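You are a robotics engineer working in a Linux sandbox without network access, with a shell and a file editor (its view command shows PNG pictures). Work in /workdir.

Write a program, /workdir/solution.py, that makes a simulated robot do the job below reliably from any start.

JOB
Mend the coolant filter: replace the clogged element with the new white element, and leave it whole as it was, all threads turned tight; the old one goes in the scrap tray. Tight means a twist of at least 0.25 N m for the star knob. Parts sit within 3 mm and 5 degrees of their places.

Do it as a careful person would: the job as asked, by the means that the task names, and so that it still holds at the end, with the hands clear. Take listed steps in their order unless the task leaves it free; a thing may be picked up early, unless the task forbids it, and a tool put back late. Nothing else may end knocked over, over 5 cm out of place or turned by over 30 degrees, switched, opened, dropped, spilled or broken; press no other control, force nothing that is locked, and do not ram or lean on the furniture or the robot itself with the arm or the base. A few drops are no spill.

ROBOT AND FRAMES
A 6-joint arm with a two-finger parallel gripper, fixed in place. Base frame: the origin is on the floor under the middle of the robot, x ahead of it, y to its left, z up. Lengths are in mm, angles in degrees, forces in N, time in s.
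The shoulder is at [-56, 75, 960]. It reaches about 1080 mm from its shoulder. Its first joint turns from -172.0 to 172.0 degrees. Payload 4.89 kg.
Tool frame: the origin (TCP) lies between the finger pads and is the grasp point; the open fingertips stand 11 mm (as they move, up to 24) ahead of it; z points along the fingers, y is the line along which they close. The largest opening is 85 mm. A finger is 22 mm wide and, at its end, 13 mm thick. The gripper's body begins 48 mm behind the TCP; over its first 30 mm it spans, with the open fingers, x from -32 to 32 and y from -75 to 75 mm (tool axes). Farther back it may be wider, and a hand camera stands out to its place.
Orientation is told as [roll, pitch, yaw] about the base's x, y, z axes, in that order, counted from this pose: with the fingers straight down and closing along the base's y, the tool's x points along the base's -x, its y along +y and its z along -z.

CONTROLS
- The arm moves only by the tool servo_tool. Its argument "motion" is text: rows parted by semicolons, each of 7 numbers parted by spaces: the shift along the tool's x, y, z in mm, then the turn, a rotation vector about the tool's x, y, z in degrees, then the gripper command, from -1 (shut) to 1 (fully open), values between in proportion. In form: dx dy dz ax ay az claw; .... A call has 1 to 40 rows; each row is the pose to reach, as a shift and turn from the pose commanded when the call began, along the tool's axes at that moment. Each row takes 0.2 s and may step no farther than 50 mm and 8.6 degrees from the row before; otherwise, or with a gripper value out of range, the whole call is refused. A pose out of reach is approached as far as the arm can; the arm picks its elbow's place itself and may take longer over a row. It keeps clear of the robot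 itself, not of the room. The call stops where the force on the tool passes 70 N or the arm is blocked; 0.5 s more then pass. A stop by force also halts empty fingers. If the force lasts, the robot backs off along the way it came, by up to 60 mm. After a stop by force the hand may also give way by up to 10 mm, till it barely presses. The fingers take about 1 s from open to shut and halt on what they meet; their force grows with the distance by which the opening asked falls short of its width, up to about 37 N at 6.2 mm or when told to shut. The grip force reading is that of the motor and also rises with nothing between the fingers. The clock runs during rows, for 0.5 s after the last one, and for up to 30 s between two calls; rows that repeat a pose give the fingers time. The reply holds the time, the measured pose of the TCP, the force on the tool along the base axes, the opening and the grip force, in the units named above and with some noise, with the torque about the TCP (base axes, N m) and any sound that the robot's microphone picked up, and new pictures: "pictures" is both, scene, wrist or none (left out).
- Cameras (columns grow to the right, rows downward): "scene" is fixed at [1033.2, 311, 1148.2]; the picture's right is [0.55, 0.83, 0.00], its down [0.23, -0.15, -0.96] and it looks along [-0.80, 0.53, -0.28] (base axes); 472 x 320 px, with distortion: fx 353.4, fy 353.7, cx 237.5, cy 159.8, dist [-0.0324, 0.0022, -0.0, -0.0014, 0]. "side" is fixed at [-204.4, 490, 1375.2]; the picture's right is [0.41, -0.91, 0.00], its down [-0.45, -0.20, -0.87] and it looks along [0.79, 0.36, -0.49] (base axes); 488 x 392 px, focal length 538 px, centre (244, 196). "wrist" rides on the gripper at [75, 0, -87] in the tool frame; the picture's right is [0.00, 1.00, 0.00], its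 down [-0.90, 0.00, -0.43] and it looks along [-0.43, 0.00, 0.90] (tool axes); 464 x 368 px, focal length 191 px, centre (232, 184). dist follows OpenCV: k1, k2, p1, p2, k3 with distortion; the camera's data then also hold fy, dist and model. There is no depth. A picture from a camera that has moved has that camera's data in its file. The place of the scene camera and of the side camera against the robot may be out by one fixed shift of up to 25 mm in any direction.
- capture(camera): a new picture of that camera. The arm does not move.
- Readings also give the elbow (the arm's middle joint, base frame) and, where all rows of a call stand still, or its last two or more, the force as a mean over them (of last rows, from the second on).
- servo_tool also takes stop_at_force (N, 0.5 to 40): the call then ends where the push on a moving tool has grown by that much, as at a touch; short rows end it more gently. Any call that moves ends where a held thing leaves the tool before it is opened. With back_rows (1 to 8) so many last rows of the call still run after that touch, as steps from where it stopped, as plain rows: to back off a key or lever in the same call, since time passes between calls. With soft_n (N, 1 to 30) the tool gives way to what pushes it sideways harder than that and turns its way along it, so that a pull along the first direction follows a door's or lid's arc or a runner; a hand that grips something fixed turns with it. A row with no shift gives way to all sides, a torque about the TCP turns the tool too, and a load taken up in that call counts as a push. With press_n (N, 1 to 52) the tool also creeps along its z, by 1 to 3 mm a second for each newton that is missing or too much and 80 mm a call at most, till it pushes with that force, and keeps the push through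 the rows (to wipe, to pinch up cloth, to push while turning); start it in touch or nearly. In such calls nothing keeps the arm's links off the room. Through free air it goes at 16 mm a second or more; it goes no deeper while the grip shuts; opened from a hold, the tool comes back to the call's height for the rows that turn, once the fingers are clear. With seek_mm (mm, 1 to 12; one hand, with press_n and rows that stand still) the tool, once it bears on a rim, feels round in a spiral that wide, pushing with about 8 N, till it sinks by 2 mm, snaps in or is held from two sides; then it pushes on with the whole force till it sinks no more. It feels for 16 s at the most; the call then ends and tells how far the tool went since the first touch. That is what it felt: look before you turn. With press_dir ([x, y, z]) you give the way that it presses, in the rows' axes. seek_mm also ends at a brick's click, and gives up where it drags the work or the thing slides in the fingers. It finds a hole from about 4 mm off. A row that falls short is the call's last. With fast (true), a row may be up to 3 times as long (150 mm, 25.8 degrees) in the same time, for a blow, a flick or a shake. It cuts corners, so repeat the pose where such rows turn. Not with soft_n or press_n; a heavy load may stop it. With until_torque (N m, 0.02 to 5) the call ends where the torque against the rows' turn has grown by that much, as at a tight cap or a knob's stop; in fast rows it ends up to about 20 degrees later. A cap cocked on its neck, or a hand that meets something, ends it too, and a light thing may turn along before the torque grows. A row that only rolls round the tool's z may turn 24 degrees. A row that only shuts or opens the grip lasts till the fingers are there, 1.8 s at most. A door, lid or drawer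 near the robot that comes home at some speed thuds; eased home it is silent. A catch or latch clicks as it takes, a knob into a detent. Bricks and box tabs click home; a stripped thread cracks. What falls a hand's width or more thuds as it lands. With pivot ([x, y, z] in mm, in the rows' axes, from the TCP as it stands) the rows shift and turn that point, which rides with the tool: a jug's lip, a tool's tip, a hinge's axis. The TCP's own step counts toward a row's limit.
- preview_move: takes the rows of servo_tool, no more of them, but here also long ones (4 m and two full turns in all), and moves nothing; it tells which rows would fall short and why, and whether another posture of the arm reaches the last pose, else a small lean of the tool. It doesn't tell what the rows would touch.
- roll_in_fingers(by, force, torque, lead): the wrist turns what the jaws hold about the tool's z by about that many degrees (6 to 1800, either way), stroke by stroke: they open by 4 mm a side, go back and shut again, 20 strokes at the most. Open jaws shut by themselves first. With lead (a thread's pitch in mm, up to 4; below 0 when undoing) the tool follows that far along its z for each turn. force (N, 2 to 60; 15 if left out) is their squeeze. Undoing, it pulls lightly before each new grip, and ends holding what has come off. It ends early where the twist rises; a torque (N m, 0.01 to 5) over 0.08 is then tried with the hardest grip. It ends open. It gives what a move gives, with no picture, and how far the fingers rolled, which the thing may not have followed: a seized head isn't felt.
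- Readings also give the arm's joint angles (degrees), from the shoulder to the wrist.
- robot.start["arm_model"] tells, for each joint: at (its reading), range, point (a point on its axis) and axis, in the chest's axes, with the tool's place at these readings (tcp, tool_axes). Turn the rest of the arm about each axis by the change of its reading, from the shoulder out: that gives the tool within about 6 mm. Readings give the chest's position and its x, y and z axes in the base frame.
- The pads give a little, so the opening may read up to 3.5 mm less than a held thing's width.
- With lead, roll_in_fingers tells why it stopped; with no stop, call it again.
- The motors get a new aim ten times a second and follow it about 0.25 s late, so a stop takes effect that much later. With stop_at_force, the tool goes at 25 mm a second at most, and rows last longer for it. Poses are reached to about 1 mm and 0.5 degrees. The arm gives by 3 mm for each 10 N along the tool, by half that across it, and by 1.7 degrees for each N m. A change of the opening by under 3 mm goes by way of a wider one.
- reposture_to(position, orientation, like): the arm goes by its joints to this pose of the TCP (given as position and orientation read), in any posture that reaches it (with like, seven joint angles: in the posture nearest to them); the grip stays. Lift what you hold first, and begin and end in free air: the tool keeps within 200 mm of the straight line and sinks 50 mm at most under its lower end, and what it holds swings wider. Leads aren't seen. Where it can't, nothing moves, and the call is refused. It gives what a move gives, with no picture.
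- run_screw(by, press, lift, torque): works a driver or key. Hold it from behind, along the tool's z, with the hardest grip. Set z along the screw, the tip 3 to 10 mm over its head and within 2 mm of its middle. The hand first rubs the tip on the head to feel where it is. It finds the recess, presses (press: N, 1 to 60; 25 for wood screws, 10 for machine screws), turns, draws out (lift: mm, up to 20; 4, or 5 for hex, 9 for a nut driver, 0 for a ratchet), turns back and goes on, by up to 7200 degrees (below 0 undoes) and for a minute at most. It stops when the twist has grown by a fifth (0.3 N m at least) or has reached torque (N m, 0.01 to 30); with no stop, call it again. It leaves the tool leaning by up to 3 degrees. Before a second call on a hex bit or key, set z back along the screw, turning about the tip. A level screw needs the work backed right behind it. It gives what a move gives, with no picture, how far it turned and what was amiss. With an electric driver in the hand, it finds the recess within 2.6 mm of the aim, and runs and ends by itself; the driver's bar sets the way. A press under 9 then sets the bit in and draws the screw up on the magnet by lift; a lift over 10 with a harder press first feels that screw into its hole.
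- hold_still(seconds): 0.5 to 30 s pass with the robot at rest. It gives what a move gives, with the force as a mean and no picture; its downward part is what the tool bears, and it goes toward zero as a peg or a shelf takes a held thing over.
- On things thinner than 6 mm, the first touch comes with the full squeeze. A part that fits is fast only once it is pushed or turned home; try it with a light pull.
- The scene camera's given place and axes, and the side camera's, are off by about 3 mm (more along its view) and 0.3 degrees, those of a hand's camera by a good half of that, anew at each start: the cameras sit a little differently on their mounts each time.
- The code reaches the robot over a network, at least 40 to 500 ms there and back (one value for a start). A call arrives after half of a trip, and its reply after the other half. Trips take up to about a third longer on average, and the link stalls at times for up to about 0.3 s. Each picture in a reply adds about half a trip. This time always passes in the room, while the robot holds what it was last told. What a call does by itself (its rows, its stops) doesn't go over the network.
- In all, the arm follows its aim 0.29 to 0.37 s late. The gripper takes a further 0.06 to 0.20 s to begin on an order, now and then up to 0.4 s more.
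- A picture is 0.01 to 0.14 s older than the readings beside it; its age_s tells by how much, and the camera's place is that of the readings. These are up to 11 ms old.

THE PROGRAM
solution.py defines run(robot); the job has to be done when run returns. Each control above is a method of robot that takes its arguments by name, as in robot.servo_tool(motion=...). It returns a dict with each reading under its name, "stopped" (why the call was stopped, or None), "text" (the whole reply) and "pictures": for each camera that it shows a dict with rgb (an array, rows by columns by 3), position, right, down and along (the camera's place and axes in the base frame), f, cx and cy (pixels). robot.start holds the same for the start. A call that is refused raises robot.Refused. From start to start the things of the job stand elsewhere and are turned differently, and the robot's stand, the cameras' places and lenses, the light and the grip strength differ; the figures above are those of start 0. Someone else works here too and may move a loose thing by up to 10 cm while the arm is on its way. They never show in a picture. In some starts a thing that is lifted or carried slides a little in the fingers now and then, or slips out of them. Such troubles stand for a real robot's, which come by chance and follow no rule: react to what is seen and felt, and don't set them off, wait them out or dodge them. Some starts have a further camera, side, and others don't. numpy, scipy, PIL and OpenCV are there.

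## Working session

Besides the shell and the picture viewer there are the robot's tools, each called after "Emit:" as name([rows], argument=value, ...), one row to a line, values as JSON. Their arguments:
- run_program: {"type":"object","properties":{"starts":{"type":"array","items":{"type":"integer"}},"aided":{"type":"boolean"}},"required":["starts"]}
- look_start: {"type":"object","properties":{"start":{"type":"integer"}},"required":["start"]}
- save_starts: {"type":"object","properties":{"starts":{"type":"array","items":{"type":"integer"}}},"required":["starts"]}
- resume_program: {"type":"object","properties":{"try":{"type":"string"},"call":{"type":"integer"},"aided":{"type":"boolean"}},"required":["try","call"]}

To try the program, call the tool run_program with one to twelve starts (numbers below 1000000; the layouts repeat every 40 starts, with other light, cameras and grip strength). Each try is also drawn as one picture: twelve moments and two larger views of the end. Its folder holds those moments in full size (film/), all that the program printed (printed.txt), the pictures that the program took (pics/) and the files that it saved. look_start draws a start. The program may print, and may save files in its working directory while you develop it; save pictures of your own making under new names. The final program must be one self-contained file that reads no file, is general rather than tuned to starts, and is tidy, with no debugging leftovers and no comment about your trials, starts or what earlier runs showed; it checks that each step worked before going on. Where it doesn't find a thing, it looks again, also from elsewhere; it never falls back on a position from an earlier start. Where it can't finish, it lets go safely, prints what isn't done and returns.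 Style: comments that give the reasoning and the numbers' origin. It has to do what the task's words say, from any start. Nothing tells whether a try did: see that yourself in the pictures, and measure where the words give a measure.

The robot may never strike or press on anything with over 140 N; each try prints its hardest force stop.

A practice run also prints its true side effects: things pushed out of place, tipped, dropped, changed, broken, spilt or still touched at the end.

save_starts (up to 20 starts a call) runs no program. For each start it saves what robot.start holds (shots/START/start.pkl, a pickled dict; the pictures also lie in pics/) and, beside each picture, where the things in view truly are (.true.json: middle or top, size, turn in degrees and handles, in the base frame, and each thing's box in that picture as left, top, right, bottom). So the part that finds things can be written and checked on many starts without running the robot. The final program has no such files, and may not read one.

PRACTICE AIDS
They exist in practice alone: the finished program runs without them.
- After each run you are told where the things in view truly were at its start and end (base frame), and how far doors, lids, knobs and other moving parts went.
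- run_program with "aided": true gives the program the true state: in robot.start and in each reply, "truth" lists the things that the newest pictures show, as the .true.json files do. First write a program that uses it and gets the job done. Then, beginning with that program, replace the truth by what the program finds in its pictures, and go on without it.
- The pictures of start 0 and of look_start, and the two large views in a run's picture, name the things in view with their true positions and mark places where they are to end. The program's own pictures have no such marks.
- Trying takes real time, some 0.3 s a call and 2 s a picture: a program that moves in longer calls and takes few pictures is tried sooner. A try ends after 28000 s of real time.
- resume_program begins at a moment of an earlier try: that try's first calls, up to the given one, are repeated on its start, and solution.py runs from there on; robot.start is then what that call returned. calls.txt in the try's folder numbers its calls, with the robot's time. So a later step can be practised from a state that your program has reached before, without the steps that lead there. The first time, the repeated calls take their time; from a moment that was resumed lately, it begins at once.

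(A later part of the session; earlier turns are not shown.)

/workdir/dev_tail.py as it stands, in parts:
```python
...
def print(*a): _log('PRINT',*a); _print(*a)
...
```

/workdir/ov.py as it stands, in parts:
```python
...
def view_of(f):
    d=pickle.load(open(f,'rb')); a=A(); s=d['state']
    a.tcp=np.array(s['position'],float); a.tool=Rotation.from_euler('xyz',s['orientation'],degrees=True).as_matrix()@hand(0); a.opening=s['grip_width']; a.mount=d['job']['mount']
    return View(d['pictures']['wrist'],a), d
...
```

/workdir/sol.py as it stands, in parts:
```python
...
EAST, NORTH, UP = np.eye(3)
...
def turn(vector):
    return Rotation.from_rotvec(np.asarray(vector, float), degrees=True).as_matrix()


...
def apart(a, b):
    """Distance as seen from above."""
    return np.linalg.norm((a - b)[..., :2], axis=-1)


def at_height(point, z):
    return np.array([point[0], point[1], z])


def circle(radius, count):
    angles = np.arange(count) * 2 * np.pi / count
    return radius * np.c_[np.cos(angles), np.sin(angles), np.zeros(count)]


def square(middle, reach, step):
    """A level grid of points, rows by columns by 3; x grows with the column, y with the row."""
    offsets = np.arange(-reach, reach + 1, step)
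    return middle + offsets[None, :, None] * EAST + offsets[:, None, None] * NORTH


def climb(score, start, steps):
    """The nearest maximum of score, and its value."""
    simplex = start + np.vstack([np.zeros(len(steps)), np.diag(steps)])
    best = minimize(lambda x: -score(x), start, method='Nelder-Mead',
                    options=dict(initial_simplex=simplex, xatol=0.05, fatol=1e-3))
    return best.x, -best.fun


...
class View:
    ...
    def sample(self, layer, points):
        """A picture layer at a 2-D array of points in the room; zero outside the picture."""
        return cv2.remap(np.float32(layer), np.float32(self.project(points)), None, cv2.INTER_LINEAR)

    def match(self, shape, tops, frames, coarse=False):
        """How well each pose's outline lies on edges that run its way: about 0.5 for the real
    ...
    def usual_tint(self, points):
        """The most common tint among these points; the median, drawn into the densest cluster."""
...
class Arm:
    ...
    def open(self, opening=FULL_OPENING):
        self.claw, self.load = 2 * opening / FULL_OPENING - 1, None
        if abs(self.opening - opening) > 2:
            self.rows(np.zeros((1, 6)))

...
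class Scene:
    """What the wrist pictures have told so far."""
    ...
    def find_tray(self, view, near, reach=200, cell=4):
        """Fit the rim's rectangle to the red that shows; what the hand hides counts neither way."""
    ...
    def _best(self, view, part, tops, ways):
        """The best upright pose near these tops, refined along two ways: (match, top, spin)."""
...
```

```bash
cd /workdir && grep -vE "unscrew|regrip|knob_is_loose" runs/016_start4/log.txt | cut -c1-260 | sed -n 1,150p
```

```text
1 find_filter/look_at/move 3.0 [397.4, 559.2, 1082.6] [-0.1, 0.1, 59.1] F [-0.4, 0.7, 0.3] Mz -0.01 w 85.2 
2 find_filter/look_at/look 4.0 [397.4, 559.1, 1082.3] [-0.2, 0.0, 59.0] F [0.12, 0.11, -0.09] Mz 0.0 w 85.2 
   TRUTH [('white el', [168.0, 699.0, 776.0], 0), ('filter c', [330.0, 695.0, 827.0], 0), ('star kno', [330.0, 695.0, 887.0], 0), ('scrap tr', [500.0, 705.0, 755.0], 0)]
   > find_tray (np.True_, array([493.8, 697.9, 740. ]), 0) cpu 0.5
3 find_filter/look_at/move 10.8 [417.4, 545.9, 1083.3] [0.2, -0.2, 56.7] F [0.7, 0.4, 0.4] Mz 0.0 w 85.2 
4 find_filter/look_at/look 11.7 [417.3, 545.9, 1083.2] [0.1, -0.2, 56.7] F [-0.16, 0.04, -0.11] Mz 0.0 w 85.2 
   TRUTH [('white el', [168.0, 699.0, 776.0], 0), ('filter c', [330.0, 695.0, 827.0], 0), ('star kno', [330.0, 695.0, 887.0], 0), ('scrap tr', [500.0, 705.0, 755.0], 0)]
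   > find_tray (np.True_, array([495.7, 697.7, 740. ]), 0) cpu 0.6
5 measure_filter/look_at/move 21.0 [189.4, 880.8, 1008.9] [0.0, -7.6, 81.4] F [-0.4, 0.8, 0.1] Mz 0.02 w 85.2 
6 measure_filter/look_at/look 21.9 [189.6, 880.9, 1009.2] [0.1, -7.7, 81.4] F [-0.14, 0.14, 0.17] Mz 0.0 w 85.2 
   TRUTH [('white el', [168.0, 699.0, 776.0], 0), ('filter c', [330.0, 695.0, 827.0], 0), ('star kno', [330.0, 695.0, 887.0], 0), ('scrap tr', [500.0, 705.0, 755.0], 0)]
7 measure_filter/look_at/move 26.3 [160.3, 856.4, 958.4] [-0.3, 0.0, -158.5] F [0.0, -0.7, -0.4] Mz 0.01 w 85.2 
8 measure_filter/look_at/look 27.2 [160.3, 856.4, 958.5] [-0.3, 0.0, -158.5] F [-0.15, 0.02, 0.06] Mz 0.04 w 85.2 
   TRUTH [('white el', [168.0, 699.0, 776.0], 0), ('filter c', [330.0, 695.0, 827.0], 0), ('star kno', [330.0, 695.0, 887.0], 0), ('scrap tr', [500.0, 705.0, 755.0], 0)]
9 measure_filter/look_at/move 30.0 [168.2, 887.5, 965.4] [0.2, -6.0, 141.3] F [0.0, -0.6, 0.0] Mz 0.0 w 85.2 
10 measure_filter/look_at/look 31.0 [168.3, 887.5, 965.5] [0.2, -6.0, 141.3] F [0.19, 0.16, 0.03] Mz 0.02 w 85.2 
   TRUTH [('white el', [168.0, 699.0, 776.0], 0), ('filter c', [330.0, 695.0, 827.0], 0), ('star kno', [330.0, 695.0, 887.0], 0), ('scrap tr', [500.0, 705.0, 755.0], 0)]
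11 measure_filter/look_at/move 34.5 [198.2, 881.7, 967.6] [-0.2, -22.3, 51.7] F [-0.6, 0.3, -0.3] Mz -0.04 w 85.2 
12 measure_filter/look_at/look 35.5 [198.2, 881.7, 967.6] [-0.3, -22.3, 51.7] F [0.01, 0.27, -0.1] Mz 0.0 w 85.2 
   TRUTH [('white el', [168.0, 699.0, 776.0], 0), ('filter c', [330.0, 695.0, 827.0], 0), ('star kno', [330.0, 695.0, 887.0], 0), ('scrap tr', [500.0, 705.0, 755.0], 0)]
13 measure_filter/look_at/move 38.4 [218.1, 873.4, 965.8] [0.1, -5.9, 6.5] F [-0.2, -0.2, 0.0] Mz 0.0 w 85.2 
14 measure_filter/look_at/look 39.3 [218.2, 873.3, 966.0] [0.1, -5.9, 6.5] F [-0.32, 0.02, -0.06] Mz 0.01 w 85.2 
   TRUTH [('white el', [168.0, 699.0, 776.0], 0), ('filter c', [330.0, 695.0, 827.0], 0), ('star kno', [330.0, 695.0, 887.0], 0), ('scrap tr', [500.0, 705.0, 755.0], 0)]
15 measure_filter/look_at/move 41.8 [213.1, 851.7, 961.3] [-0.2, -5.7, -38.5] F [-1.0, 0.4, -0.6] Mz 0.01 w 85.2 
16 measure_filter/look_at/look 42.7 [213.2, 851.7, 961.2] [-0.2, -5.7, -38.5] F [0.07, 0.02, -0.07] Mz -0.03 w 85.2 
   TRUTH [('white el', [168.0, 699.0, 776.0], 0), ('filter c', [330.0, 695.0, 827.0], 0), ('star kno', [330.0, 695.0, 887.0], 0), ('scrap tr', [500.0, 705.0, 755.0], 0)]
PRINT Looking for the filter: the sightings of the knob do not agree.
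17 find_filter/look_at/move 46.4 [402.1, 541.3, 1084.6] [-0.3, -0.2, 57.7] F [0.1, -0.4, 0.6] Mz 0.02 w 85.2 
18 find_filter/look_at/look 47.4 [402.2, 541.6, 1084.6] [-0.4, -0.1, 57.7] F [0.38, -0.2, -0.36] Mz -0.02 w 85.2 
   TRUTH [('white el', [168.0, 699.0, 776.0], 0), ('filter c', [330.0, 695.0, 827.0], 0), ('star kno', [330.0, 695.0, 887.0], 0), ('scrap tr', [500.0, 705.0, 755.0], 0)]
   > find_tray (np.True_, array([494.1, 698.2, 740. ]), 0) cpu 0.5
19 find_filter/look_at/move 53.9 [403.4, 544.3, 1068.1] [0.3, 0.1, 57.6] F [0.3, -0.6, 0.4] Mz -0.02 w 85.2 
20 find_filter/look_at/look 54.8 [403.4, 544.2, 1068.2] [0.3, 0.0, 57.6] F [0.07, 0.11, 0.13] Mz 0.01 w 85.2 
   TRUTH [('white el', [168.0, 699.0, 776.0], 0), ('filter c', [330.0, 695.0, 827.0], 0), ('star kno', [330.0, 695.0, 887.0], 0), ('scrap tr', [500.0, 705.0, 755.0], 0)]
   > find_tray (np.True_, array([495.3, 700.2, 740. ]), 0) cpu 0.6
21 find_filter/look_at/move 63.0 [30.0, 640.9, 1067.0] [-0.1, 0.4, 92.9] F [0.7, 0.2, -0.6] Mz 0.0 w 85.2 
22 find_filter/look_at/look 64.0 [30.7, 640.9, 1067.2] [0.0, 0.3, 92.9] F [0.18, 0.09, 0.05] Mz 0.0 w 85.2 
   TRUTH [('white el', [168.0, 699.0, 776.0], 0), ('filter c', [330.0, 695.0, 827.0], 0), ('star kno', [330.0, 695.0, 887.0], 0)]
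   > find_tray (np.True_, array([226., 855., 740.]), 0) cpu 0.5
23 measure_filter/look_at/move 69.0 [335.4, 714.3, 1008.4] [-0.1, -0.2, 68.8] F [0.0, 0.0, -0.1] Mz -0.01 w 85.2 
24 measure_filter/look_at/look 70.0 [334.6, 714.4, 1008.5] [0.0, -0.1, 68.9] F [0.1, -0.27, 0.26] Mz -0.01 w 85.2 
   TRUTH [('white el', [168.0, 699.0, 776.0], 0), ('filter c', [330.0, 695.0, 827.0], 0), ('star kno', [330.0, 695.0, 887.0], 0), ('scrap tr', [500.0, 705.0, 755.0], 0)]
25 measure_filter/look_at/move 74.2 [292.7, 686.9, 957.4] [0.0, 0.1, -171.3] F [-0.4, 0.2, 1.0] Mz 0.02 w 85.2 
26 measure_filter/look_at/look 75.2 [292.8, 686.9, 957.4] [0.0, 0.1, -171.4] F [-0.01, -0.38, 0.1] Mz -0.01 w 85.2 
   TRUTH [('white el', [168.0, 699.0, 776.0], 0), ('filter c', [330.0, 695.0, 827.0], 0), ('star kno', [330.0, 695.0, 887.0], 0), ('scrap tr', [500.0, 705.0, 755.0], 0)]
27 measure_filter/look_at/move 78.4 [299.6, 734.0, 948.5] [-0.2, 18.1, 128.7] F [0.2, -0.7, -0.5] Mz 0.02 w 85.2 
28 measure_filter/look_at/look 79.4 [299.7, 733.9, 948.6] [-0.1, 18.1, 128.8] F [0.13, 0.16, 0.07] Mz -0.02 w 85.2 
   TRUTH [('white el', [168.0, 699.0, 776.0], 0), ('filter c', [330.0, 695.0, 827.0], 0), ('star kno', [330.0, 695.0, 887.0], 0), ('scrap tr', [500.0, 705.0, 755.0], 0)]
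29 measure_filter/look_at/move 83.8 [339.9, 700.8, 967.2] [0.3, -22.0, 38.5] F [0.3, -0.2, 0.0] Mz -0.02 w 85.2 
30 measure_filter/look_at/look 84.8 [339.7, 700.9, 967.1] [0.3, -22.0, 38.5] F [-0.13, 0.06, 0.0] Mz 0.0 w 85.2 
   TRUTH [('white el', [168.0, 699.0, 776.0], 0), ('filter c', [330.0, 695.0, 827.0], 0), ('star kno', [330.0, 695.0, 887.0], 0), ('scrap tr', [500.0, 705.0, 755.0], 0)]
31 measure_filter/look_at/move 88.2 [378.9, 687.5, 948.0] [-0.3, 18.0, -6.1] F [-0.5, 0.0, 0.2] Mz 0.05 w 85.2 
32 measure_filter/look_at/look 89.2 [378.9, 687.5, 948.1] [-0.3, 18.0, -6.1] F [-0.1, 0.07, -0.21] Mz 0.01 w 85.2 
   TRUTH [('white el', [168.0, 699.0, 776.0], 0), ('filter c', [330.0, 695.0, 827.0], 0), ('star kno', [330.0, 695.0, 887.0], 0), ('scrap tr', [500.0, 705.0, 755.0], 0)]
33 measure_filter/look_at/move 92.6 [334.6, 687.1, 967.5] [0.2, -21.8, -51.0] F [-0.3, 0.1, -0.4] Mz 0.0 w 85.2 
34 measure_filter/look_at/look 93.6 [334.6, 687.0, 967.5] [0.1, -21.9, -51.0] F [0.11, -0.06, -0.23] Mz -0.02 w 85.2 
   TRUTH [('white el', [168.0, 699.0, 776.0], 0), ('filter c', [330.0, 695.0, 827.0], 0), ('star kno', [330.0, 695.0, 887.0], 0), ('scrap tr', [500.0, 705.0, 755.0], 0)]
   > measure_filter (array([329.8, 694.9, 739.4]), array([-2.5, -1.1, -0.7]), array([ -7.1,   6.3, 513.2], dtype=float32)) cpu 2.7
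35 survey/look_at/move 98.5 [315.0, 658.5, 1076.4] [0.0, 0.1, 68.7] F [-0.4, 0.3, 0.3] Mz 0.0 w 85.2 
36 survey/look_at/look 99.5 [315.0, 658.5, 1076.7] [0.0, -0.1, 68.7] F [-0.23, 0.23, 0.24] Mz 0.0 w 85.2 
   TRUTH [('white el', [168.0, 699.0, 776.0], 0), ('filter c', [330.0, 695.0, 827.0], 0), ('star kno', [330.0, 695.0, 887.0], 0), ('scrap tr', [500.0, 705.0, 755.0], 0)]
   > find_tray (np.True_, array([198. , 935. , 739.4]), 156) cpu 0.2
   > find ('white element', False, 130, None, 0.0, False, None) cpu 0.5
37 survey/look_at/move 101.4 [315.9, 658.9, 1077.7] [0.0, 0.0, 68.7] F [-0.4, -0.4, 0.0] Mz -0.05 w 85.2 
38 survey/look_at/look 102.3 [315.8, 658.9, 1077.7] [0.0, 0.0, 68.7] F [0.1, 0.02, -0.21] Mz -0.03 w 85.2 
   TRUTH [('white el', [168.0, 699.0, 776.0], 0), ('filter c', [330.0, 695.0, 827.0], 0), ('star kno', [330.0, 695.0, 887.0], 0), ('scrap tr', [500.0, 705.0, 755.0], 0)]
   > find_tray (np.True_, array([198. , 939. , 739.4]), 156) cpu 0.3
   > find ('white element', True, 250, array([167.3, 699. , 811.4]), np.float64(0.0), False, 0.58) cpu 1.5
39 survey/look_at/move 105.3 [315.0, 658.4, 1077.8] [0.0, -0.1, 68.7] F [-0.2, -0.8, 0.3] Mz -0.02 w 85.2 
40 survey/look_at/look 106.2 [315.0, 658.4, 1077.8] [0.0, 0.0, 68.7] F [0.06, -0.03, -0.1] Mz 0.04 w 85.2 
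   TRUTH [('white el', [168.0, 699.0, 776.0], 0), ('filter c', [330.0, 695.0, 827.0], 0), ('star kno', [330.0, 695.0, 887.0], 0), ('scrap tr', [500.0, 705.0, 755.0], 0)]
   > find_tray (np.True_, array([198. , 935. , 739.4]), 156) cpu 0.2
   > find ('white element', True, 9, array([167.2, 698.7, 811.4]), np.float64(0.0), False, 0.58) cpu 0.2
   > find ('star knob', True, 130, array([330.1, 694.7, 898.8]), np.float64(0.9), True, 0.65) cpu 0.7
   > posture ('star knob', -128, 0, 'room', np.float64(91.3)) cpu 0.0
41 _run_code/grip/open 109.1 [315.0, 658.4, 1077.8] [0.0, 0.0, 68.7] F [0.03, -0.05, -0.05] Mz 0.0 w 60.2 
42 grip/travel/move 113.1 [331.2, 693.8, 945.6] [-0.2, -0.2, -58.9] F [0.7, -0.1, -0.4] Mz 0.02 w 60.2 
43 grip/travel/move 114.0 [330.2, 695.4, 934.6] [-0.1, 0.3, -58.8] F [0.0, -0.2, 0.3] Mz 0.0 w 60.2 
44 _run_code/grip/look 115.0 [330.3, 695.4, 934.7] [-0.1, 0.3, -58.8] F [-0.01, -0.02, -0.01] Mz 0.02 w 60.2 
   TRUTH [('white el', [168.0, 699.0, 776.0], 0), ('filter c', [330.0, 695.0, 827.0], 0), ('star kno', [330.0, 695.0, 887.0], 0), ('scrap tr', [500.0, 705.0, 755.0], 0)]
   > find ('star knob', True, 9, array([329.7, 694.8, 899.1]), np.float64(-0.4), True, 0.57) cpu 0.1
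45 _run_code/grip/move 117.4 [330.3, 694.7, 899.1] [0.3, -0.2, -60.6] F [0.3, 0.5, 0.1] Mz -0.04 w 60.2 
46 _run_code/grip/shut 119.0 [330.3, 694.8, 899.4] [0.4, -0.1, -60.6] F [0.13, 0.11, 0.31] Mz -0.01 w 38.1 
89 lift/rise/move 206.4 [329.8, 694.7, 940.7] [-0.1, 0.3, 179.3] F [0.1, -1.2, -0.1] Mz 0.01 w 38.2 
90 lift/check_hold/look 207.4 [329.9, 694.6, 940.9] [-0.1, 0.3, 179.3] F [0.06, 0.0, -0.04] Mz -0.01 w 38.2 
   TRUTH [('white el', [168.0, 699.0, 776.0], 0), ('filter c', [330.0, 695.0, 827.0], 0), ('star kno', [331.0, 695.0, 926.0], 0), ('scrap tr', [500.0, 705.0, 755.0], 0)]
   > check_hold ('star knob', array([-0.8, -0.6,  1. ]), np.float64(-0.1), array([329.1, 695.3, 939.9])) cpu 0.8
   > parking_place (array([244.8, 599.9, 739.4]), np.float32(54.922493)) cpu 0.0
   > posture ('star knob', 0, 0, 'room', np.float64(27.2)) cpu 0.1
91 carry/place_top/move 211.8 [243.5, 599.3, 940.7] [-0.1, 0.0, 72.9] F [-0.7, -0.3, -0.8] Mz 0.01 w 38.2 
92 carry/check_hold/look 212.8 [243.6, 599.3, 940.6] [-0.1, 0.0, 72.9] F [0.53, 0.13, -0.08] Mz 0.01 w 38.2 
   TRUTH [('white el', [168.0, 699.0, 776.0], 0), ('filter c', [330.0, 695.0, 827.0], 0), ('star kno', [244.0, 599.0, 923.0], 0), ('scrap tr', [500.0, 705.0, 755.0], 0)]
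   > check_hold ('star knob', array([-0.8, -0.7,  7. ]), np.float64(-0.1), array([244.5, 599.9, 933.6])) cpu 0.9
93 park/place_top/move 215.5 [243.9, 599.2, 833.7] [-0.1, 0.0, 72.9] F [0.0, -0.6, -1.3] Mz 0.0 w 38.2 
94 set_down/place_top/move 219.1 [244.6, 598.6, 771.0] [-0.1, 0.0, 72.9] F [0.0, 0.1, 1.1] Mz 0.02 w 38.2 ["stopped in row 2: the force on the tool changed by as much as was asked; the commanded pose now lies on the 
95 set_down/check_hold/look 220.0 [244.5, 598.6, 771.0] [-0.1, 0.0, 72.9] F [0.14, 0.14, 0.5] Mz 0.02 w 38.2 
   TRUTH [('white el', [168.0, 699.0, 776.0], 0), ('filter c', [330.0, 695.0, 827.0], 0), ('star kno', [245.0, 598.0, 753.0], 0), ('scrap tr', [500.0, 705.0, 755.0], 0)]
   > check_hold ('star knob', array([-0.8, -0.7,  7. ]), np.float64(-0.1), array([245.4, 599.2, 764. ])) cpu 0.8
96 set_down/release/open 222.4 [244.5, 598.6, 770.9] [-0.1, 0.0, 72.9] F [-0.02, -0.43, -0.2] Mz -0.04 w 60.4 
97 release/rise/move 223.6 [243.5, 599.6, 799.6] [-0.1, -0.1, 72.9] F [0.6, 0.1, 0.1] Mz -0.01 w 60.4 
98 _run_module_as_main/_run_code/look 224.6 [243.5, 599.5, 799.6] [-0.1, 0.0, 72.9] F [-0.08, 0.29, -0.07] Mz 0.0 w 60.4 
   TRUTH [('white el', [168.0, 699.0, 776.0], 0), ('filter c', [330.0, 695.0, 827.0], 0), ('star kno', [245.0, 598.0, 753.0], 0), ('scrap tr', [500.0, 705.0, 755.0], 0)]
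   > find ('star knob', True, 12, array([244.3, 597.7, 765.4]), np.float64(12.7), False, 0.6) cpu 0.2
99 look_at/rise/move 227.3 [243.1, 598.2, 944.1] [-0.1, 0.0, 72.9] F [-0.4, -0.4, 0.2] Mz 0.0 w 60.4 
100 survey/look_at/move 229.1 [314.3, 659.0, 1077.8] [0.1, 0.1, 68.7] F [-0.3, -0.1, -0.1] Mz 0.02 w 60.4 
101 survey/look_at/look 230.0 [314.7, 659.2, 1078.1] [0.1, 0.1, 68.7] F [0.2, -0.18, 0.04] Mz 0.01 w 60.4 
   TRUTH [('white el', [168.0, 699.0, 776.0], 0), ('filter c', [330.0, 695.0, 827.0], 0), ('star kno', [245.0, 598.0, 753.0], 0), ('scrap tr', [500.0, 705.0, 755.0], 0)]
   > find_tray (np.True_, array([238. , 919. , 739.4]), 156) cpu 0.4
   > find ('star knob', True, 9, array([243.8, 598.4, 765.4]), np.float64(-46.6), False, 0.5) cpu 0.4
   > find ('white element', True, 9, array([167.3, 699.1, 811.4]), np.float64(0.0), False, 0.58) cpu 0.3
   > find ('canister', True, 130, array([329.4, 695. , 871.4]), np.float64(0.0), True, 0.42) cpu 1.0
   > posture ('canister', 0, 0, 'room', np.float64(47.0)) cpu 0.3
102 _run_code/grip/open 233.8 [314.7, 659.2, 1078.1] [0.1, 0.1, 68.7] F [-0.01, -0.31, -0.08] Mz -0.01 w 78.0 
103 grip/travel/move 235.4 [329.0, 694.8, 945.2] [0.1, 0.2, 68.7] F [-0.1, 0.2, -0.4] Mz -0.03 w 78.0 
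104 grip/travel/move 236.3 [330.4, 694.4, 907.2] [-0.2, -0.2, 68.7] F [0.5, 0.2, 0.5] Mz 0.01 w 78.0 
105 _run_code/grip/look 237.3 [330.4, 694.4, 907.0] [-0.2, -0.2, 68.7] F [-0.18, 0.37, 0.13] Mz 0.01 w 78.0 
   TRUTH [('white el', [168.0, 699.0, 776.0], 0), ('filter c', [330.0, 695.0, 827.0], 0), ('star kno', [245.0, 598.0, 753.0], 0), ('scrap tr', [500.0, 705.0, 755.0], 0)]
   > find ('canister', True, 9, array([330.2, 694.7, 874.5]), np.float64(0.0), True, 0.42) cpu 0.3
106 _run_code/grip/move 240.5 [331.1, 696.8, 858.0] [-0.2, -0.2, 69.2] F [0.5, 0.1, 0.5] Mz 0.02 w 78.0 
107 _run_code/grip/shut 242.8 [331.1, 696.8, 857.9] [-0.1, 0.0, 69.2] F [-0.36, -0.05, -0.04] Mz 0.0 w 55.2 
108 lift/rise/move 244.9 [332.1, 695.9, 969.9] [-0.1, -0.3, 69.2] F [-0.1, 0.5, 0.0] Mz -0.03 w 0.4 ['stopped in row 7: the held thing left the tool; the commanded pose is now the measured one']
PRINT The canister: it slipped out of the fingers; looking again.
109 _run_code/recover/open 246.7 [332.1, 695.8, 968.6] [-0.1, -0.3, 69.2] F [0.14, -0.17, -0.27] Mz -0.03 w 60.0 
110 survey/look_at/move 248.0 [318.0, 658.2, 1075.9] [0.3, -0.2, 68.8] F [-0.8, -0.4, 0.1] Mz 0.01 w 60.0 
111 survey/look_at/look 249.0 [318.0, 658.3, 1075.9] [0.3, -0.1, 68.8] F [-0.03, 0.13, -0.28] Mz 0.02 w 60.0 
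   TRUTH [('white el', [168.0, 699.0, 776.0], 0), ('filter c', [331.0, 695.0, 827.0], 0), ('star kno', [245.0, 598.0, 753.0], 0), ('scrap tr', [500.0, 705.0, 755.0], 0)]
   > find_tray (np.True_, array([242. , 919. , 739.4]), 156) cpu 0.3
   > find ('star knob', True, 9, array([244.2, 598. , 765.4]), np.float64(13.4), False, 0.52) cpu 0.2
   > find ('white element', True, 9, array([167.2, 699.1, 811.4]), np.float64(0.0), False, 0.57) cpu 0.1
   > find ('canister', True, 130, array([330.6, 694.6, 870.5]), np.float64(0.0), True, 0.42) cpu 1.3
   > posture ('canister', 0, 0, 'room', np.float64(46.1)) cpu 0.4
112 _run_code/grip/open 252.8 [318.0, 658.3, 1075.9] [0.3, -0.1, 68.8] F [0.11, 0.05, -0.1] Mz -0.02 w 78.3 
113 grip/travel/move 254.5 [328.2, 693.7, 946.1] [-0.1, 0.2, 68.8] F [0.8, 1.4, 1.1] Mz -0.01 w 78.3 
114 grip/travel/move 255.5 [330.0, 694.0, 906.0] [-0.1, 0.2, 68.8] F [0.0, -0.8, 0.2] Mz 0.0 w 78.3 
115 _run_code/grip/look 256.5 [330.0, 694.1, 905.7] [-0.1, 0.1, 68.8] F [-0.04, -0.12, -0.02] Mz 0.01 w 78.3 
   TRUTH [('white el', [168.0, 699.0, 776.0], 0), ('filter c', [331.0, 695.0, 827.0], 0), ('star kno', [245.0, 598.0, 753.0], 0), ('scrap tr', [500.0, 705.0, 755.0], 0)]
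   > find ('canister', True, 9, array([330.7, 694.5, 875. ]), np.float64(0.0), True, 0.4) cpu 0.4
116 _run_code/grip/move 259.7 [331.3, 695.7, 859.8] [-0.1, 0.1, 68.8] F [1.0, 0.8, 0.5] Mz -0.01 w 78.3 
117 _run_code/grip/shut 261.9 [331.0, 695.3, 859.6] [-0.1, -0.3, 68.8] F [-0.08, -0.37, 0.04] Mz -0.03 w 54.8 
118 lift/rise/move 264.1 [332.1, 695.6, 991.8] [-0.1, -0.2, 68.8] F [0.2, 0.0, -2.2] Mz 0.02 w 54.8 
119 lift/check_hold/look 265.1 [332.2, 695.6, 992.2] [-0.1, -0.2, 68.8] F [-0.11, -0.09, -1.7] Mz 0.03 w 54.8 
   TRUTH [('white el', [168.0, 699.0, 776.0], 0), ('filter c', [332.0, 696.0, 960.0], 0), ('star kno', [245.0, 598.0, 753.0], 0), ('clogged ', [330.0, 695.0, 822.0], 0), ('scrap tr', [500.0, 705.0, 755.0], 0)]
   > check_hold ('canister', array([  0.8,   0. , -15.4]), np.float64(-0.3), array([ 331.9,  694.8, 1007.6])) cpu 0.7
   > parking_place (array([404.8, 594.9, 739.4]), np.float32(55.0)) cpu 0.0
   > posture ('canister', 0, 0, 'room', np.float64(25.0)) cpu 0.1
120 carry/place_top/move 267.4 [405.7, 597.2, 994.2] [0.0, -0.4, 59.9] F [0.4, -0.2, -1.9] Mz -0.01 w 54.8 
121 carry/check_hold/look 268.4 [406.0, 597.3, 993.6] [-0.1, -0.3, 59.8] F [0.24, 0.13, -2.04] Mz -0.05 w 54.8 
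   TRUTH [('white el', [168.0, 699.0, 776.0], 0), ('filter c', [406.0, 597.0, 961.0], 0), ('star kno', [245.0, 598.0, 753.0], 0), ('clogged ', [330.0, 695.0, 822.0], 0), ('scrap tr', [500.0, 705.0, 755.0], 0)]
   > check_hold ('canister', array([  0.8,   0. , -15.4]), np.float64(-0.3), array([ 405.6,  596.6, 1009. ])) cpu 0.5
122 park/place_top/move 270.7 [404.1, 593.2, 877.1] [-0.1, -0.3, 59.8] F [0.1, 0.9, -1.7] Mz 0.0 w 54.8 
```

View /workdir/runs/016_start4/film.png

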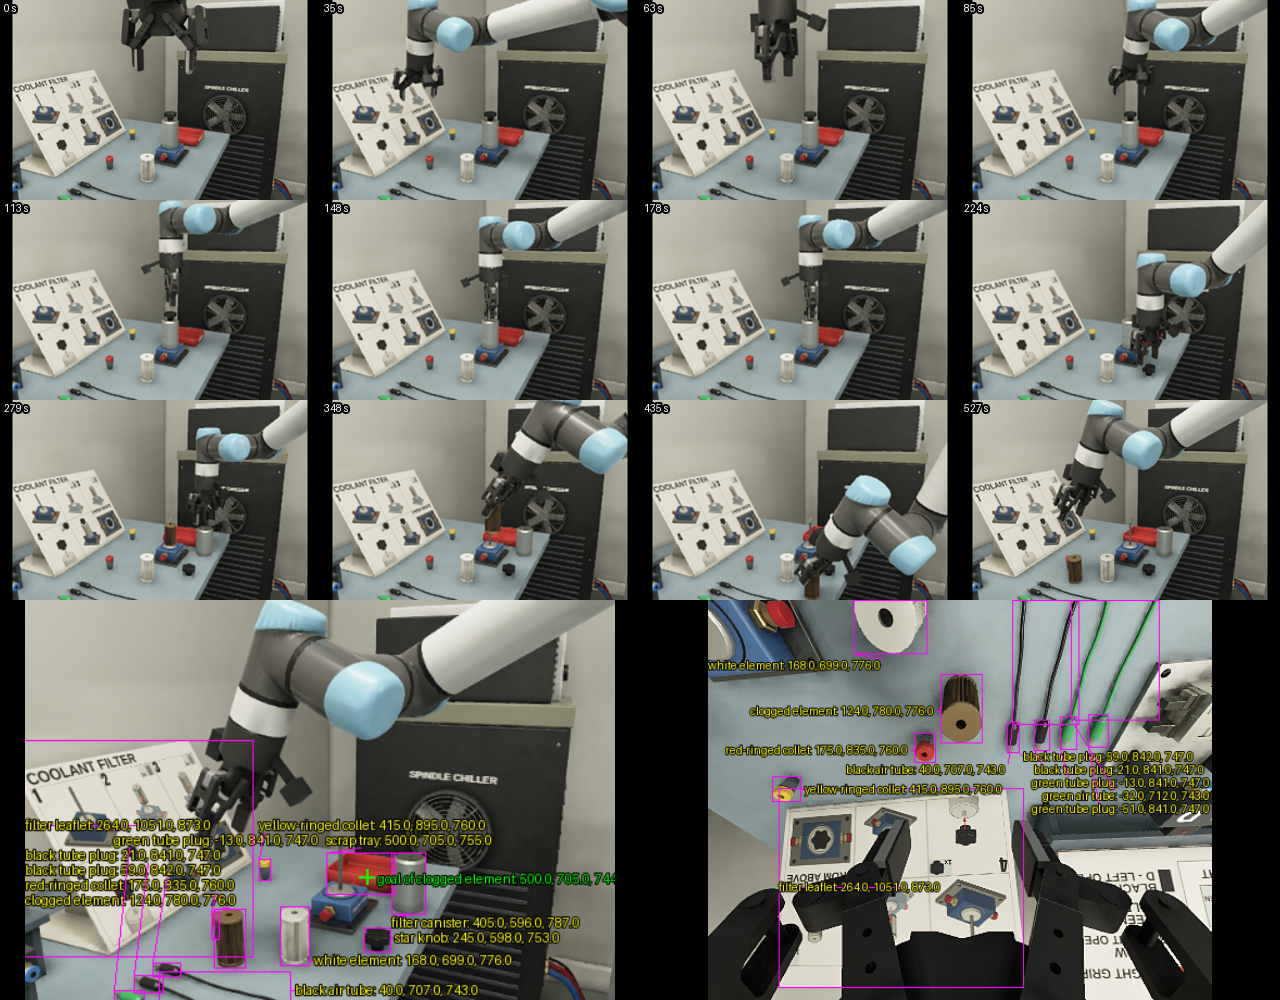

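```bash
cd /workdir && cat > t5.py <<'EOF'
from ov import *
import sol
ims=[]
for f in ['002','004','018','020','022','024']:
    v,d=view_of(f'runs/016_start4/{f}_look_at.pkl')
    sc=Scene(); sc.find_tray(v,np.array([500,705,740.]),400)
    t=v.usual_tint(square(sc.tray,110,4)); t2=v.usual_tint(square(np.array([330,695,740.]),200,5))
    top=np.array([330,695,900.]); k=sc.parts[0]
    ring=top[None,None]+circle(12,8)
    print(f,sc.tray,t.round(2),t2.round(2),'knob',np.median(v.sample(v.tint,ring),axis=1).round(2),'clear',v.sample(v.clear,ring).min(), climb(lambda x:v.match(k.shape,top[None]+[x[0],x[1],0],turn(UP*x[2]))[0],np.zeros(3),[1,1,2]))
    ims.append(np.uint8(v.rgb))
cv2.imwrite('v/m.png',np.vstack([np.hstack(ims[:3]),np.hstack(ims[3:])])[...,::-1])
EOF
python3 t5.py
```

```text
002 [496. 697. 740.] [-0.06  0.06  4.97] [-0.06  0.06  5.14] knob [[0.11 0.06 4.16]] clear 0.0 (array([-2.85281552, -3.25596731,  1.38108568]), np.float64(0.41662547635631053))
004 [496. 697. 740.] [-0.06  0.06  4.98] [-0.06  0.06  5.13] knob [[0.11 0.06 4.13]] clear 0.0 (array([-2.09548439, -2.49987703, -0.11506798]), np.float64(0.5405946691729195))
018 [496. 697. 740.] [-0.06  0.06  4.92] [-0.06  0.06  5.08] knob [[0.11 0.05 4.07]] clear 0.0 (array([-1.85086334, -2.73138733,  0.96188719]), np.float64(0.3248476771701704))
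020 [496. 697. 740.] [-0.06  0.06  5.07] [-0.06  0.06  5.23] knob [[0.12 0.05 4.23]] clear 0.0 (array([-2.79696371, -3.95704618,  1.78861154]), np.float64(0.25413577890437794))
022 [472. 697. 740.] [-0.07  0.06  5.13] [-0.07  0.06  5.13] knob [[0.11 0.05 3.95]] clear 1.0 (array([-3.23894241, -4.61878934,  0.44360045]), np.float64(0.4945057216502737))
024 [488. 701. 740.] [-0.07  0.07  4.87] [-0.06  0.06  5.17] knob [[0.11 0.05 4.25]] clear 1.0 (array([-2.35910368, -2.27721608,  0.85836826]), np.float64(0.6212290946844464))
```

View /workdir/v/m.png

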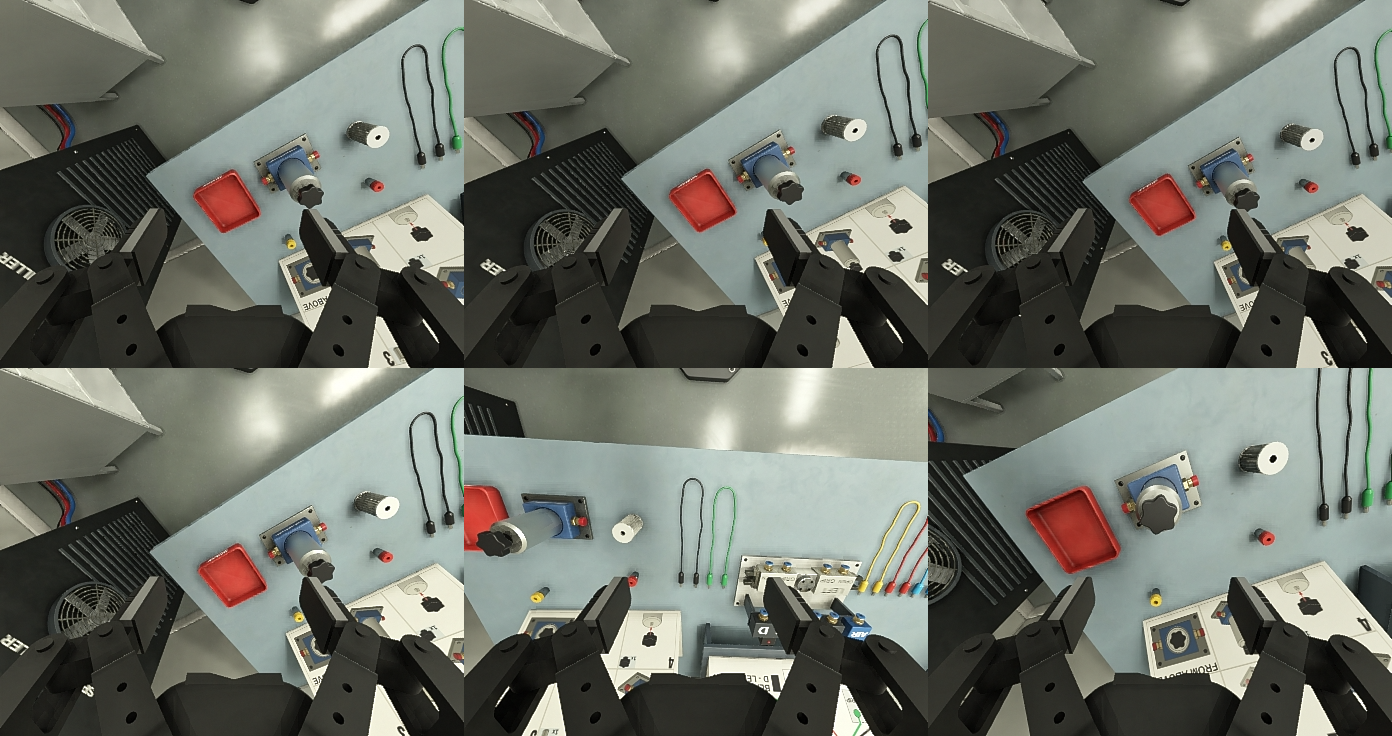

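```bash
cd /workdir && grep -n -B12 -A14 "PRINT The white" runs/016_start11/log.txt | cut -c1-230; echo; for d in runs/016_start*; do echo -n "$d: "; python3 - $d <<'EOF'
import sys,re
L=open(sys.argv[1]+'/log.txt').read().split('\n')
b=[l for l in L if '> measure_filter' in l][-1]; bench=float(re.findall(r'[-\d.]+',b.split('array')[1])[2])
out=[]
for i,l in enumerate(L):
    if 'seated/look' in l:
        f=L[i+2]; n=f.split("'")[1]; z=re.findall(r'[-\d.]+',f.split('array')[1])[2]
        out.append(f"{n[:5]} {float(z)-bench-dict(s=160,c=134,w=118)[n[0]]:+.1f} m={f.split(',')[-1].split(')')[0]}")
print(bench,out,'seeks',sum('seek' in l for l in L),'Mz',[re.search(r'Mz (\S+)',l).group(1) for l in L if 'torque grew' in l])
EOF
done
```

```text
198-   > find ('clogged element', True, 9, array([540.2, 658.1, 815.8]), np.float64(-0.0), False, 0.42) cpu 0.1
199-   > find ('white element', True, 9, array([212. , 622.5, 811.8]), np.float64(-0.0), False, 0.53) cpu 0.3
200-   > find ('white element', True, 130, array([212. , 622.5, 811.8]), np.float64(0.0), False, 0.53) cpu 0.7
201-   > posture ('white element', 0, 0, 'room', np.float64(15.3)) cpu 0.3
202-122 grip/travel/move 262.8 [215.5, 620.1, 945.3] [0.0, -0.1, 76.3] F [0.6, -0.1, 1.1] Mz -0.01 w 62.6 
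203-123 grip/travel/move 264.3 [210.0, 623.3, 846.4] [0.0, 0.1, 76.3] F [0.1, 0.5, 0.1] Mz -0.01 w 62.6 
204-124 _run_code/grip/look 265.3 [210.0, 623.3, 846.8] [0.0, 0.0, 76.3] F [-0.12, 0.08, 0.11] Mz 0.03 w 62.6 
205-   TRUTH [('white el', [212.0, 622.0, 776.0], 0), ('filter c', [460.0, 548.0, 787.0], 0), ('star kno', [293.0, 754.0, 753.0], 0), ('scrap tr', [550.0, 655.0, 755.0], 0)]
206-   > find ('white element', True, 9, array([211.2, 620.8, 811.8]), np.float64(-0.0), False, 0.43) cpu 0.1
207-125 _run_code/grip/move 268.4 [212.2, 620.9, 801.6] [0.0, 0.0, 76.3] F [-0.2, -0.4, -0.3] Mz 0.02 w 62.6 
208-126 _run_code/grip/shut 270.1 [212.1, 620.9, 801.7] [0.0, 0.0, 76.3] F [-0.08, 0.02, 0.16] Mz 0.02 w 39.6 
209-127 lift/rise/move 272.6 [213.5, 622.9, 947.8] [0.0, 0.0, 76.2] F [-0.4, -0.8, 0.5] Mz 0.02 w 0.0 ['stopped in row 9: the held thing left the tool; the commanded pose is now the measured one']
210:PRINT The white element: it slipped out of the fingers; looking again.
211-128 _run_code/recover/open 274.5 [213.0, 622.9, 947.6] [0.0, 0.0, 76.2] F [0.13, -0.03, -0.04] Mz 0.05 w 60.3 
212-129 survey/look_at/move 276.1 [201.8, 581.5, 1077.0] [0.0, -0.1, 76.3] F [0.4, 0.0, 0.7] Mz 0.0 w 60.3 
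213-130 survey/look_at/look 277.2 [201.9, 581.6, 1076.8] [0.0, 0.0, 76.3] F [-0.07, -0.08, 0.38] Mz -0.02 w 60.3 
214-   TRUTH [('white el', [225.0, 616.0, 776.0], 0), ('filter c', [460.0, 548.0, 787.0], 0), ('star kno', [293.0, 754.0, 753.0], 0), ('clogged ', [542.0, 656.0, 780.0], 0)]
215-   > find_tray (np.True_, array([537.3, 643.2, 739.8]), 90) cpu 0.4
216-   > find ('star knob', True, 9, array([292.6, 754.2, 765.8]), np.float64(27.0), False, 0.59) cpu 0.3
217-   > find ('canister', True, 9, array([458.5, 549.6, 833.8]), np.float64(0.0), False, 0.41) cpu 0.4
218-   > find ('clogged element', True, 9, array([539.4, 657.6, 815.8]), np.float64(0.0), False, 0.41) cpu 0.3
219-   > find ('white element', True, 9, array([224.8, 616.7, 811.8]), np.float64(-0.0), False, 0.53) cpu 0.2
220-   > find ('white element', True, 130, array([224.7, 616.7, 811.8]), np.float64(0.0), False, 0.53) cpu 1.0
221-   > posture ('white element', -15, 0, 'room', np.float64(17.2)) cpu 0.4
222-131 grip/travel/move 282.1 [226.5, 616.7, 946.6] [-0.1, 0.1, 60.1] F [0.2, 0.0, -0.3] Mz 0.01 w 62.8 
223-132 grip/travel/move 283.5 [222.7, 618.0, 846.4] [-0.1, 0.0, 60.2] F [0.1, 0.8, -0.9] Mz -0.03 w 62.8 
224-133 _run_code/grip/look 284.5 [222.7, 617.9, 846.7] [-0.1, 0.0, 60.2] F [0.13, -0.11, -0.09] Mz 0.01 w 62.8 

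runs/016_start1: 739.4 ['white +0.9 m= 0.32', 'canis -1.8 m= 0.39', 'star  -0.7 m= 0.61'] seeks 0 Mz ['-0.39']
runs/016_start10: 739.4 ['white +0.3 m= 0.41', 'canis -0.3 m= 0.38', 'star  -1.2 m= 0.57'] seeks 0 Mz ['-0.44']
runs/016_start11: 739.8 ['white -1.5 m= 0.38', 'canis -2.8 m= 0.35', 'star  -2.0 m= 0.54'] seeks 1 Mz ['-0.44']
runs/016_start12: 739.6 ['white -0.6 m= 0.36', 'canis +2.6 m= 0.4', 'canis +1.6 m= 0.4', 'star  +0.7 m= 0.58'] seeks 0 Mz ['-0.37']
runs/016_start2: 739.3 ['white -2.5 m= 0.36', 'canis +1.6 m= 0.38', 'star  -0.7 m= 0.57'] seeks 1 Mz ['-0.42']
runs/016_start23: 739.7 ['white -0.7 m= 0.39', 'canis +0.2 m= 0.38', 'star  -1.2 m= 0.55'] seeks 0 Mz ['-0.48']
runs/016_start38: 739.6 ['white -4.7 m= 0.36', 'canis -0.5 m= 0.39', 'star  -0.8 m= 0.54'] seeks 0 Mz ['-0.44']
runs/016_start4: 739.4 [] seeks 0 Mz []
runs/016_start6: 739.6 ['white -5.8 m= 0.38', 'canis -1.1 m= 0.36', 'star  -2.9 m= 0.55'] seeks 2 Mz ['-0.45']
runs/016_start7: 739.1 ['white +1.3 m= 0.37', 'canis -1.5 m= 0.33', 'star  +1.9 m= 0.58'] seeks 1 Mz ['-0.45']
runs/016_start8: 739.4 ['white -1.2 m= 0.42', 'canis +0.5 m= 0.42', 'star  -0.3 m= 0.61'] seeks 1 Mz ['-0.42']
runs/016_start9: 739.5 ['white +1.6 m= 0.34', 'canis +0.9 m= 0.35', 'star  +2.0 m= 0.52'] seeks 0 Mz ['-0.39']
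```

```bash
cd /workdir && grep -h -B3 -A2 "/seek" runs/016_start*/log.txt | grep -v TRUTH | cut -c1-250; cat > t6.py <<'EOF'
from ov import *
import glob
for f in sorted(glob.glob('runs/01[46]_start*/002_look_at.pkl'))+['runs/016_start4/004_look_at.pkl']:
    v,d=view_of(f); T={t['name']:np.array(t['centre']) for t in d['truth']}
    sc=Scene(); sc.tint=v.usual_tint(square(at_height(T['scrap tray'],740),110,4)); k,c=sc.parts[:2]
    ax=at_height(T['star knob'],740)
    r=v.sample(v.tint,(ax+UP*40+circle(38,24))[None])[0]-sc.tint
    tops=square(at_height(T['scrap tray'],900),320,3).reshape(-1,3); tops=tops[apart(tops,ax)>30]
    best=max((sc._best(v,k,b,np.array([EAST,NORTH])) for b in np.array_split(tops,2)),key=lambda x:x[0])
    s,top,sp=sc._best(v,k,square(ax+UP*160,12,3).reshape(-1,3),np.array([EAST,NORTH]))
    cm=lambda top: round(float(v.match(c.shape,top[None]-UP*26,np.eye(3))[0]),2) if top is not None else None
    bl=lambda top: round(float(((v.sample(v.tint,(at_height(top,780)+circle(38,24))[None])[0]-sc.tint)[:,0]<-0.35).mean()),2) if top is not None else None
    print(f[5:18],'warm',np.sort(r[:,0])[[2,6,10]].round(2),'true',round(s,2),cm(top),bl(top),'false',round(best[0],2),cm(best[1]),bl(best[1]))
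EOF
python3 t6.py
```

```text
162 thread_on_rod/check_hold/look 348.2 [380.1, 646.4, 867.8] [-0.1, 0.4, 63.8] F [-0.44, -0.14, -1.75] Mz -0.01 w 54.3 
   > check_hold ('canister', array([  0.9,  -0. , -12.7]), np.float64(0.3), array([379.7, 645.7, 880.5])) cpu 0.5
163 fit/thread_on_rod/seek 354.1 [380.4, 645.0, 858.5] [0.0, -0.2, 64.4] F [0.46, -0.67, 4.8] Mz 0.0 w 53.9 ['the tool went since the first touch: [0.5, -1.3, 0.0]', 'stopped in row 3: it sank and bears again, or is he
164 fit/release/open 355.5 [380.4, 645.0, 858.7] [0.0, -0.2, 64.4] F [0.06, 0.17, -0.67] Mz 0.02 w 77.6 
165 release/rise/move 357.0 [379.9, 645.8, 907.5] [0.0, -0.2, 64.4] F [0.5, 0.8, 0.0] Mz 0.04 w 77.6 
--
160 thread_on_rod/check_hold/look 328.7 [431.8, 646.2, 867.1] [0.0, 0.2, 60.1] F [0.16, 0.0, -1.88] Mz -0.03 w 56.1 
   > check_hold ('canister', array([  0.9,  -0. , -17.1]), np.float64(0.2), array([431.4, 645.5, 884.2])) cpu 0.6
161 fit/thread_on_rod/seek 332.4 [430.8, 645.2, 855.9] [0.1, 0.4, 60.2] F [-1.16, -1.08, 2.57] Mz 0.0 w 56.1 ['the tool went since the first touch: [-0.7, -1.0, -10.4]', 'stopped in row 3: it sank and bears again, or is
162 fit/release/open 333.7 [430.8, 645.2, 856.0] [0.1, 0.4, 60.2] F [-0.29, -0.17, 0.23] Mz 0.0 w 78.3 
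163 release/rise/move 335.1 [431.2, 644.5, 908.8] [0.1, 0.4, 60.2] F [-0.6, 0.1, 0.0] Mz -0.01 w 78.3 
--
131 thread_on_rod/check_hold/look 298.8 [380.4, 645.3, 900.5] [-0.1, 0.2, 63.8] F [-1.92, -5.05, -1.28] Mz 0.03 w 39.1 
   > check_hold ('white element', array([  1.,   0., -10.]), np.float64(-0.1), array([379.9, 644.4, 910.5])) cpu 0.4
132 fit/thread_on_rod/seek 314.6 [379.3, 642.5, 847.5] [0.0, -0.9, 63.9] F [-2.43, -7.39, 3.6] Mz -0.03 w 39.1 ['the tool went since the first touch: [-0.8, -2.9, 0.0]', 'stopped in row 3: it sank and bears again, or is h
133 fit/release/open 316.2 [379.3, 642.6, 847.5] [0.0, -0.8, 63.9] F [0.33, 0.22, 0.02] Mz -0.03 w 62.1 
134 release/rise/move 317.7 [379.9, 641.6, 894.4] [0.0, -0.9, 63.9] F [0.3, 0.2, -0.1] Mz 0.02 w 62.1 
--
152 thread_on_rod/check_hold/look 358.1 [378.9, 644.4, 868.0] [-0.1, -0.2, 63.6] F [-0.17, -0.03, -1.99] Mz -0.01 w 55.9 
   > check_hold ('canister', array([ -0.8,   0. , -10.5]), np.float64(0.3), array([379.2, 645.1, 878.6])) cpu 0.8
153 fit/thread_on_rod/seek 365.8 [380.4, 646.3, 857.5] [0.1, 0.5, 63.6] F [0.95, 0.9, 4.54] Mz 0.04 w 55.8 ['the tool went since the first touch: [1.0, 1.8, -0.4]', 'stopped in row 3: it sank and bears again, or is he
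154 fit/release/open 367.3 [380.3, 646.3, 857.5] [0.1, 0.5, 63.5] F [0.14, -0.07, -0.12] Mz 0.02 w 78.4 
155 release/rise/move 368.8 [381.2, 646.0, 905.1] [0.1, 0.4, 63.6] F [0.2, -0.2, 0.3] Mz 0.0 w 78.4 
--
155 thread_on_rod/check_hold/look 318.0 [222.9, -759.4, 861.7] [0.0, -0.1, -77.9] F [-0.3, -0.14, -2.25] Mz -0.01 w 55.8 
   > check_hold ('canister', array([ -1. ,   0. , -19.8]), np.float64(0.0), array([ 223.1, -760.4,  881.5])) cpu 0.9
156 fit/thread_on_rod/seek 322.2 [222.9, -760.3, 854.4] [-0.1, -0.2, -77.8] F [-0.2, 0.2, 3.05] Mz -0.02 w 55.8 ['the tool went since the first touch: [-0.1, -1.2, -6.9]', 'stopped in row 3: it sank and bears again, or is 
157 fit/release/open 323.5 [222.9, -760.3, 854.4] [-0.1, -0.3, -77.8] F [0.1, -0.22, -0.02] Mz 0.04 w 78.3 
158 release/rise/move 324.9 [222.6, -760.5, 909.9] [-0.1, -0.2, -77.8] F [0.3, 0.1, -0.4] Mz 0.0 w 78.3 
--
153 thread_on_rod/check_hold/look 310.5 [531.9, 641.7, 870.0] [0.1, 0.1, 53.6] F [-0.2, 0.14, -2.05] Mz -0.01 w 55.8 
   > check_hold ('canister', array([ -1.9,   0. , -14.9]), np.float64(0.1), array([533. , 643.2, 884.9])) cpu 1.0
154 fit/thread_on_rod/seek 315.0 [530.1, 643.4, 858.7] [-0.1, 0.0, 54.1] F [-2.54, 0.56, 3.51] Mz -0.01 w 55.8 ['the tool went since the first touch: [-1.0, 1.0, -10.6]', 'stopped in row 3: it sank and bears again, or is 
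155 fit/release/open 316.3 [530.1, 643.3, 858.6] [-0.1, 0.0, 54.1] F [0.1, 0.0, -0.02] Mz 0.04 w 78.1 
156 release/rise/move 317.6 [530.1, 643.7, 909.2] [-0.1, 0.0, 54.1] F [0.0, 0.0, -1.1] Mz -0.02 w 78.1 Traceback (most recent call last):
  File "/workdir/t6.py", line 4, in <module>
    v,d=view_of(f); T={t['name']:np.array(t['centre']) for t in d['truth']}
                                          ~^^^^^^^^^^
KeyError: 'centre'
```

```bash
cd /workdir && sed -i "s/for t in d\['truth'\]}/for t in d['truth'] if 'centre' in t}/" t6.py && python3 t6.py
```

```text
014_start0/00 warm [-0.39 -0.37 -0.34] true 0.57 0.24 0.29 false 0.37 0.01 0.0
014_start23/0 warm [-0.39 -0.32 -0.26] true 0.58 0.23 0.12 false 0.22 0.03 0.0
014_start3/00 warm [-0.4  -0.34 -0.32] true 0.62 0.24 0.25 false 0.43 0.01 0.0
014_start38/0 warm [-0.4  -0.34 -0.33] true 0.59 0.25 0.38 false 0.38 0.02 0.0
014_start5/00 warm [-0.4  -0.33 -0.31] true 0.66 0.26 0.21 false 0.37 0.01 0.0
014_start7/00 warm [-0.38 -0.36 -0.32] true 0.58 0.22 0.25 false 0.2 0.05 0.0
016_start1/00 warm [-0.42 -0.36 -0.33] true 0.56 0.22 0.29 false 0.36 0.05 0.0
016_start10/0 warm [-0.4  -0.36 -0.34] true 0.62 0.25 0.33 false 0.41 0.01 0.0
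016_start11/0 warm [-0.4  -0.36 -0.33] true 0.59 0.21 0.21 false 0.23 0.01 0.0
016_start12/0 warm [-0.43 -0.37 -0.35] true 0.63 0.26 0.42 false 0.33 -0.05 0.0
016_start2/00 warm [-0.42 -0.39 -0.36] true 0.64 0.25 0.5 false 0.24 -0.01 0.0
016_start23/0 warm [-0.39 -0.32 -0.25] true 0.58 0.24 0.12 false 0.22 0.04 0.0
016_start38/0 warm [-0.39 -0.36 -0.32] true 0.6 0.24 0.38 false 0.39 0.02 0.0
016_start4/00 warm [-0.38 -0.36 -0.36] true 0.0 None None false 0.27 -0.01 0.0
016_start6/00 warm [-0.42 -0.36 -0.32] true 0.53 0.22 0.25 false 0.3 -0.07 0.0
016_start7/00 warm [-0.38 -0.36 -0.32] true 0.58 0.21 0.21 false 0.21 0.02 0.0
016_start8/00 warm [-0.4  -0.34 -0.33] true 0.65 0.26 0.29 false 0.26 0.01 0.0
016_start9/00 warm [-0.41 -0.35 -0.33] true 0.64 0.22 0.29 false 0.37 0.04 0.0
016_start4/00 warm [-0.38 -0.37 -0.35] true 0.22 0.1 0.17 false 0.25 0.03 0.0
```

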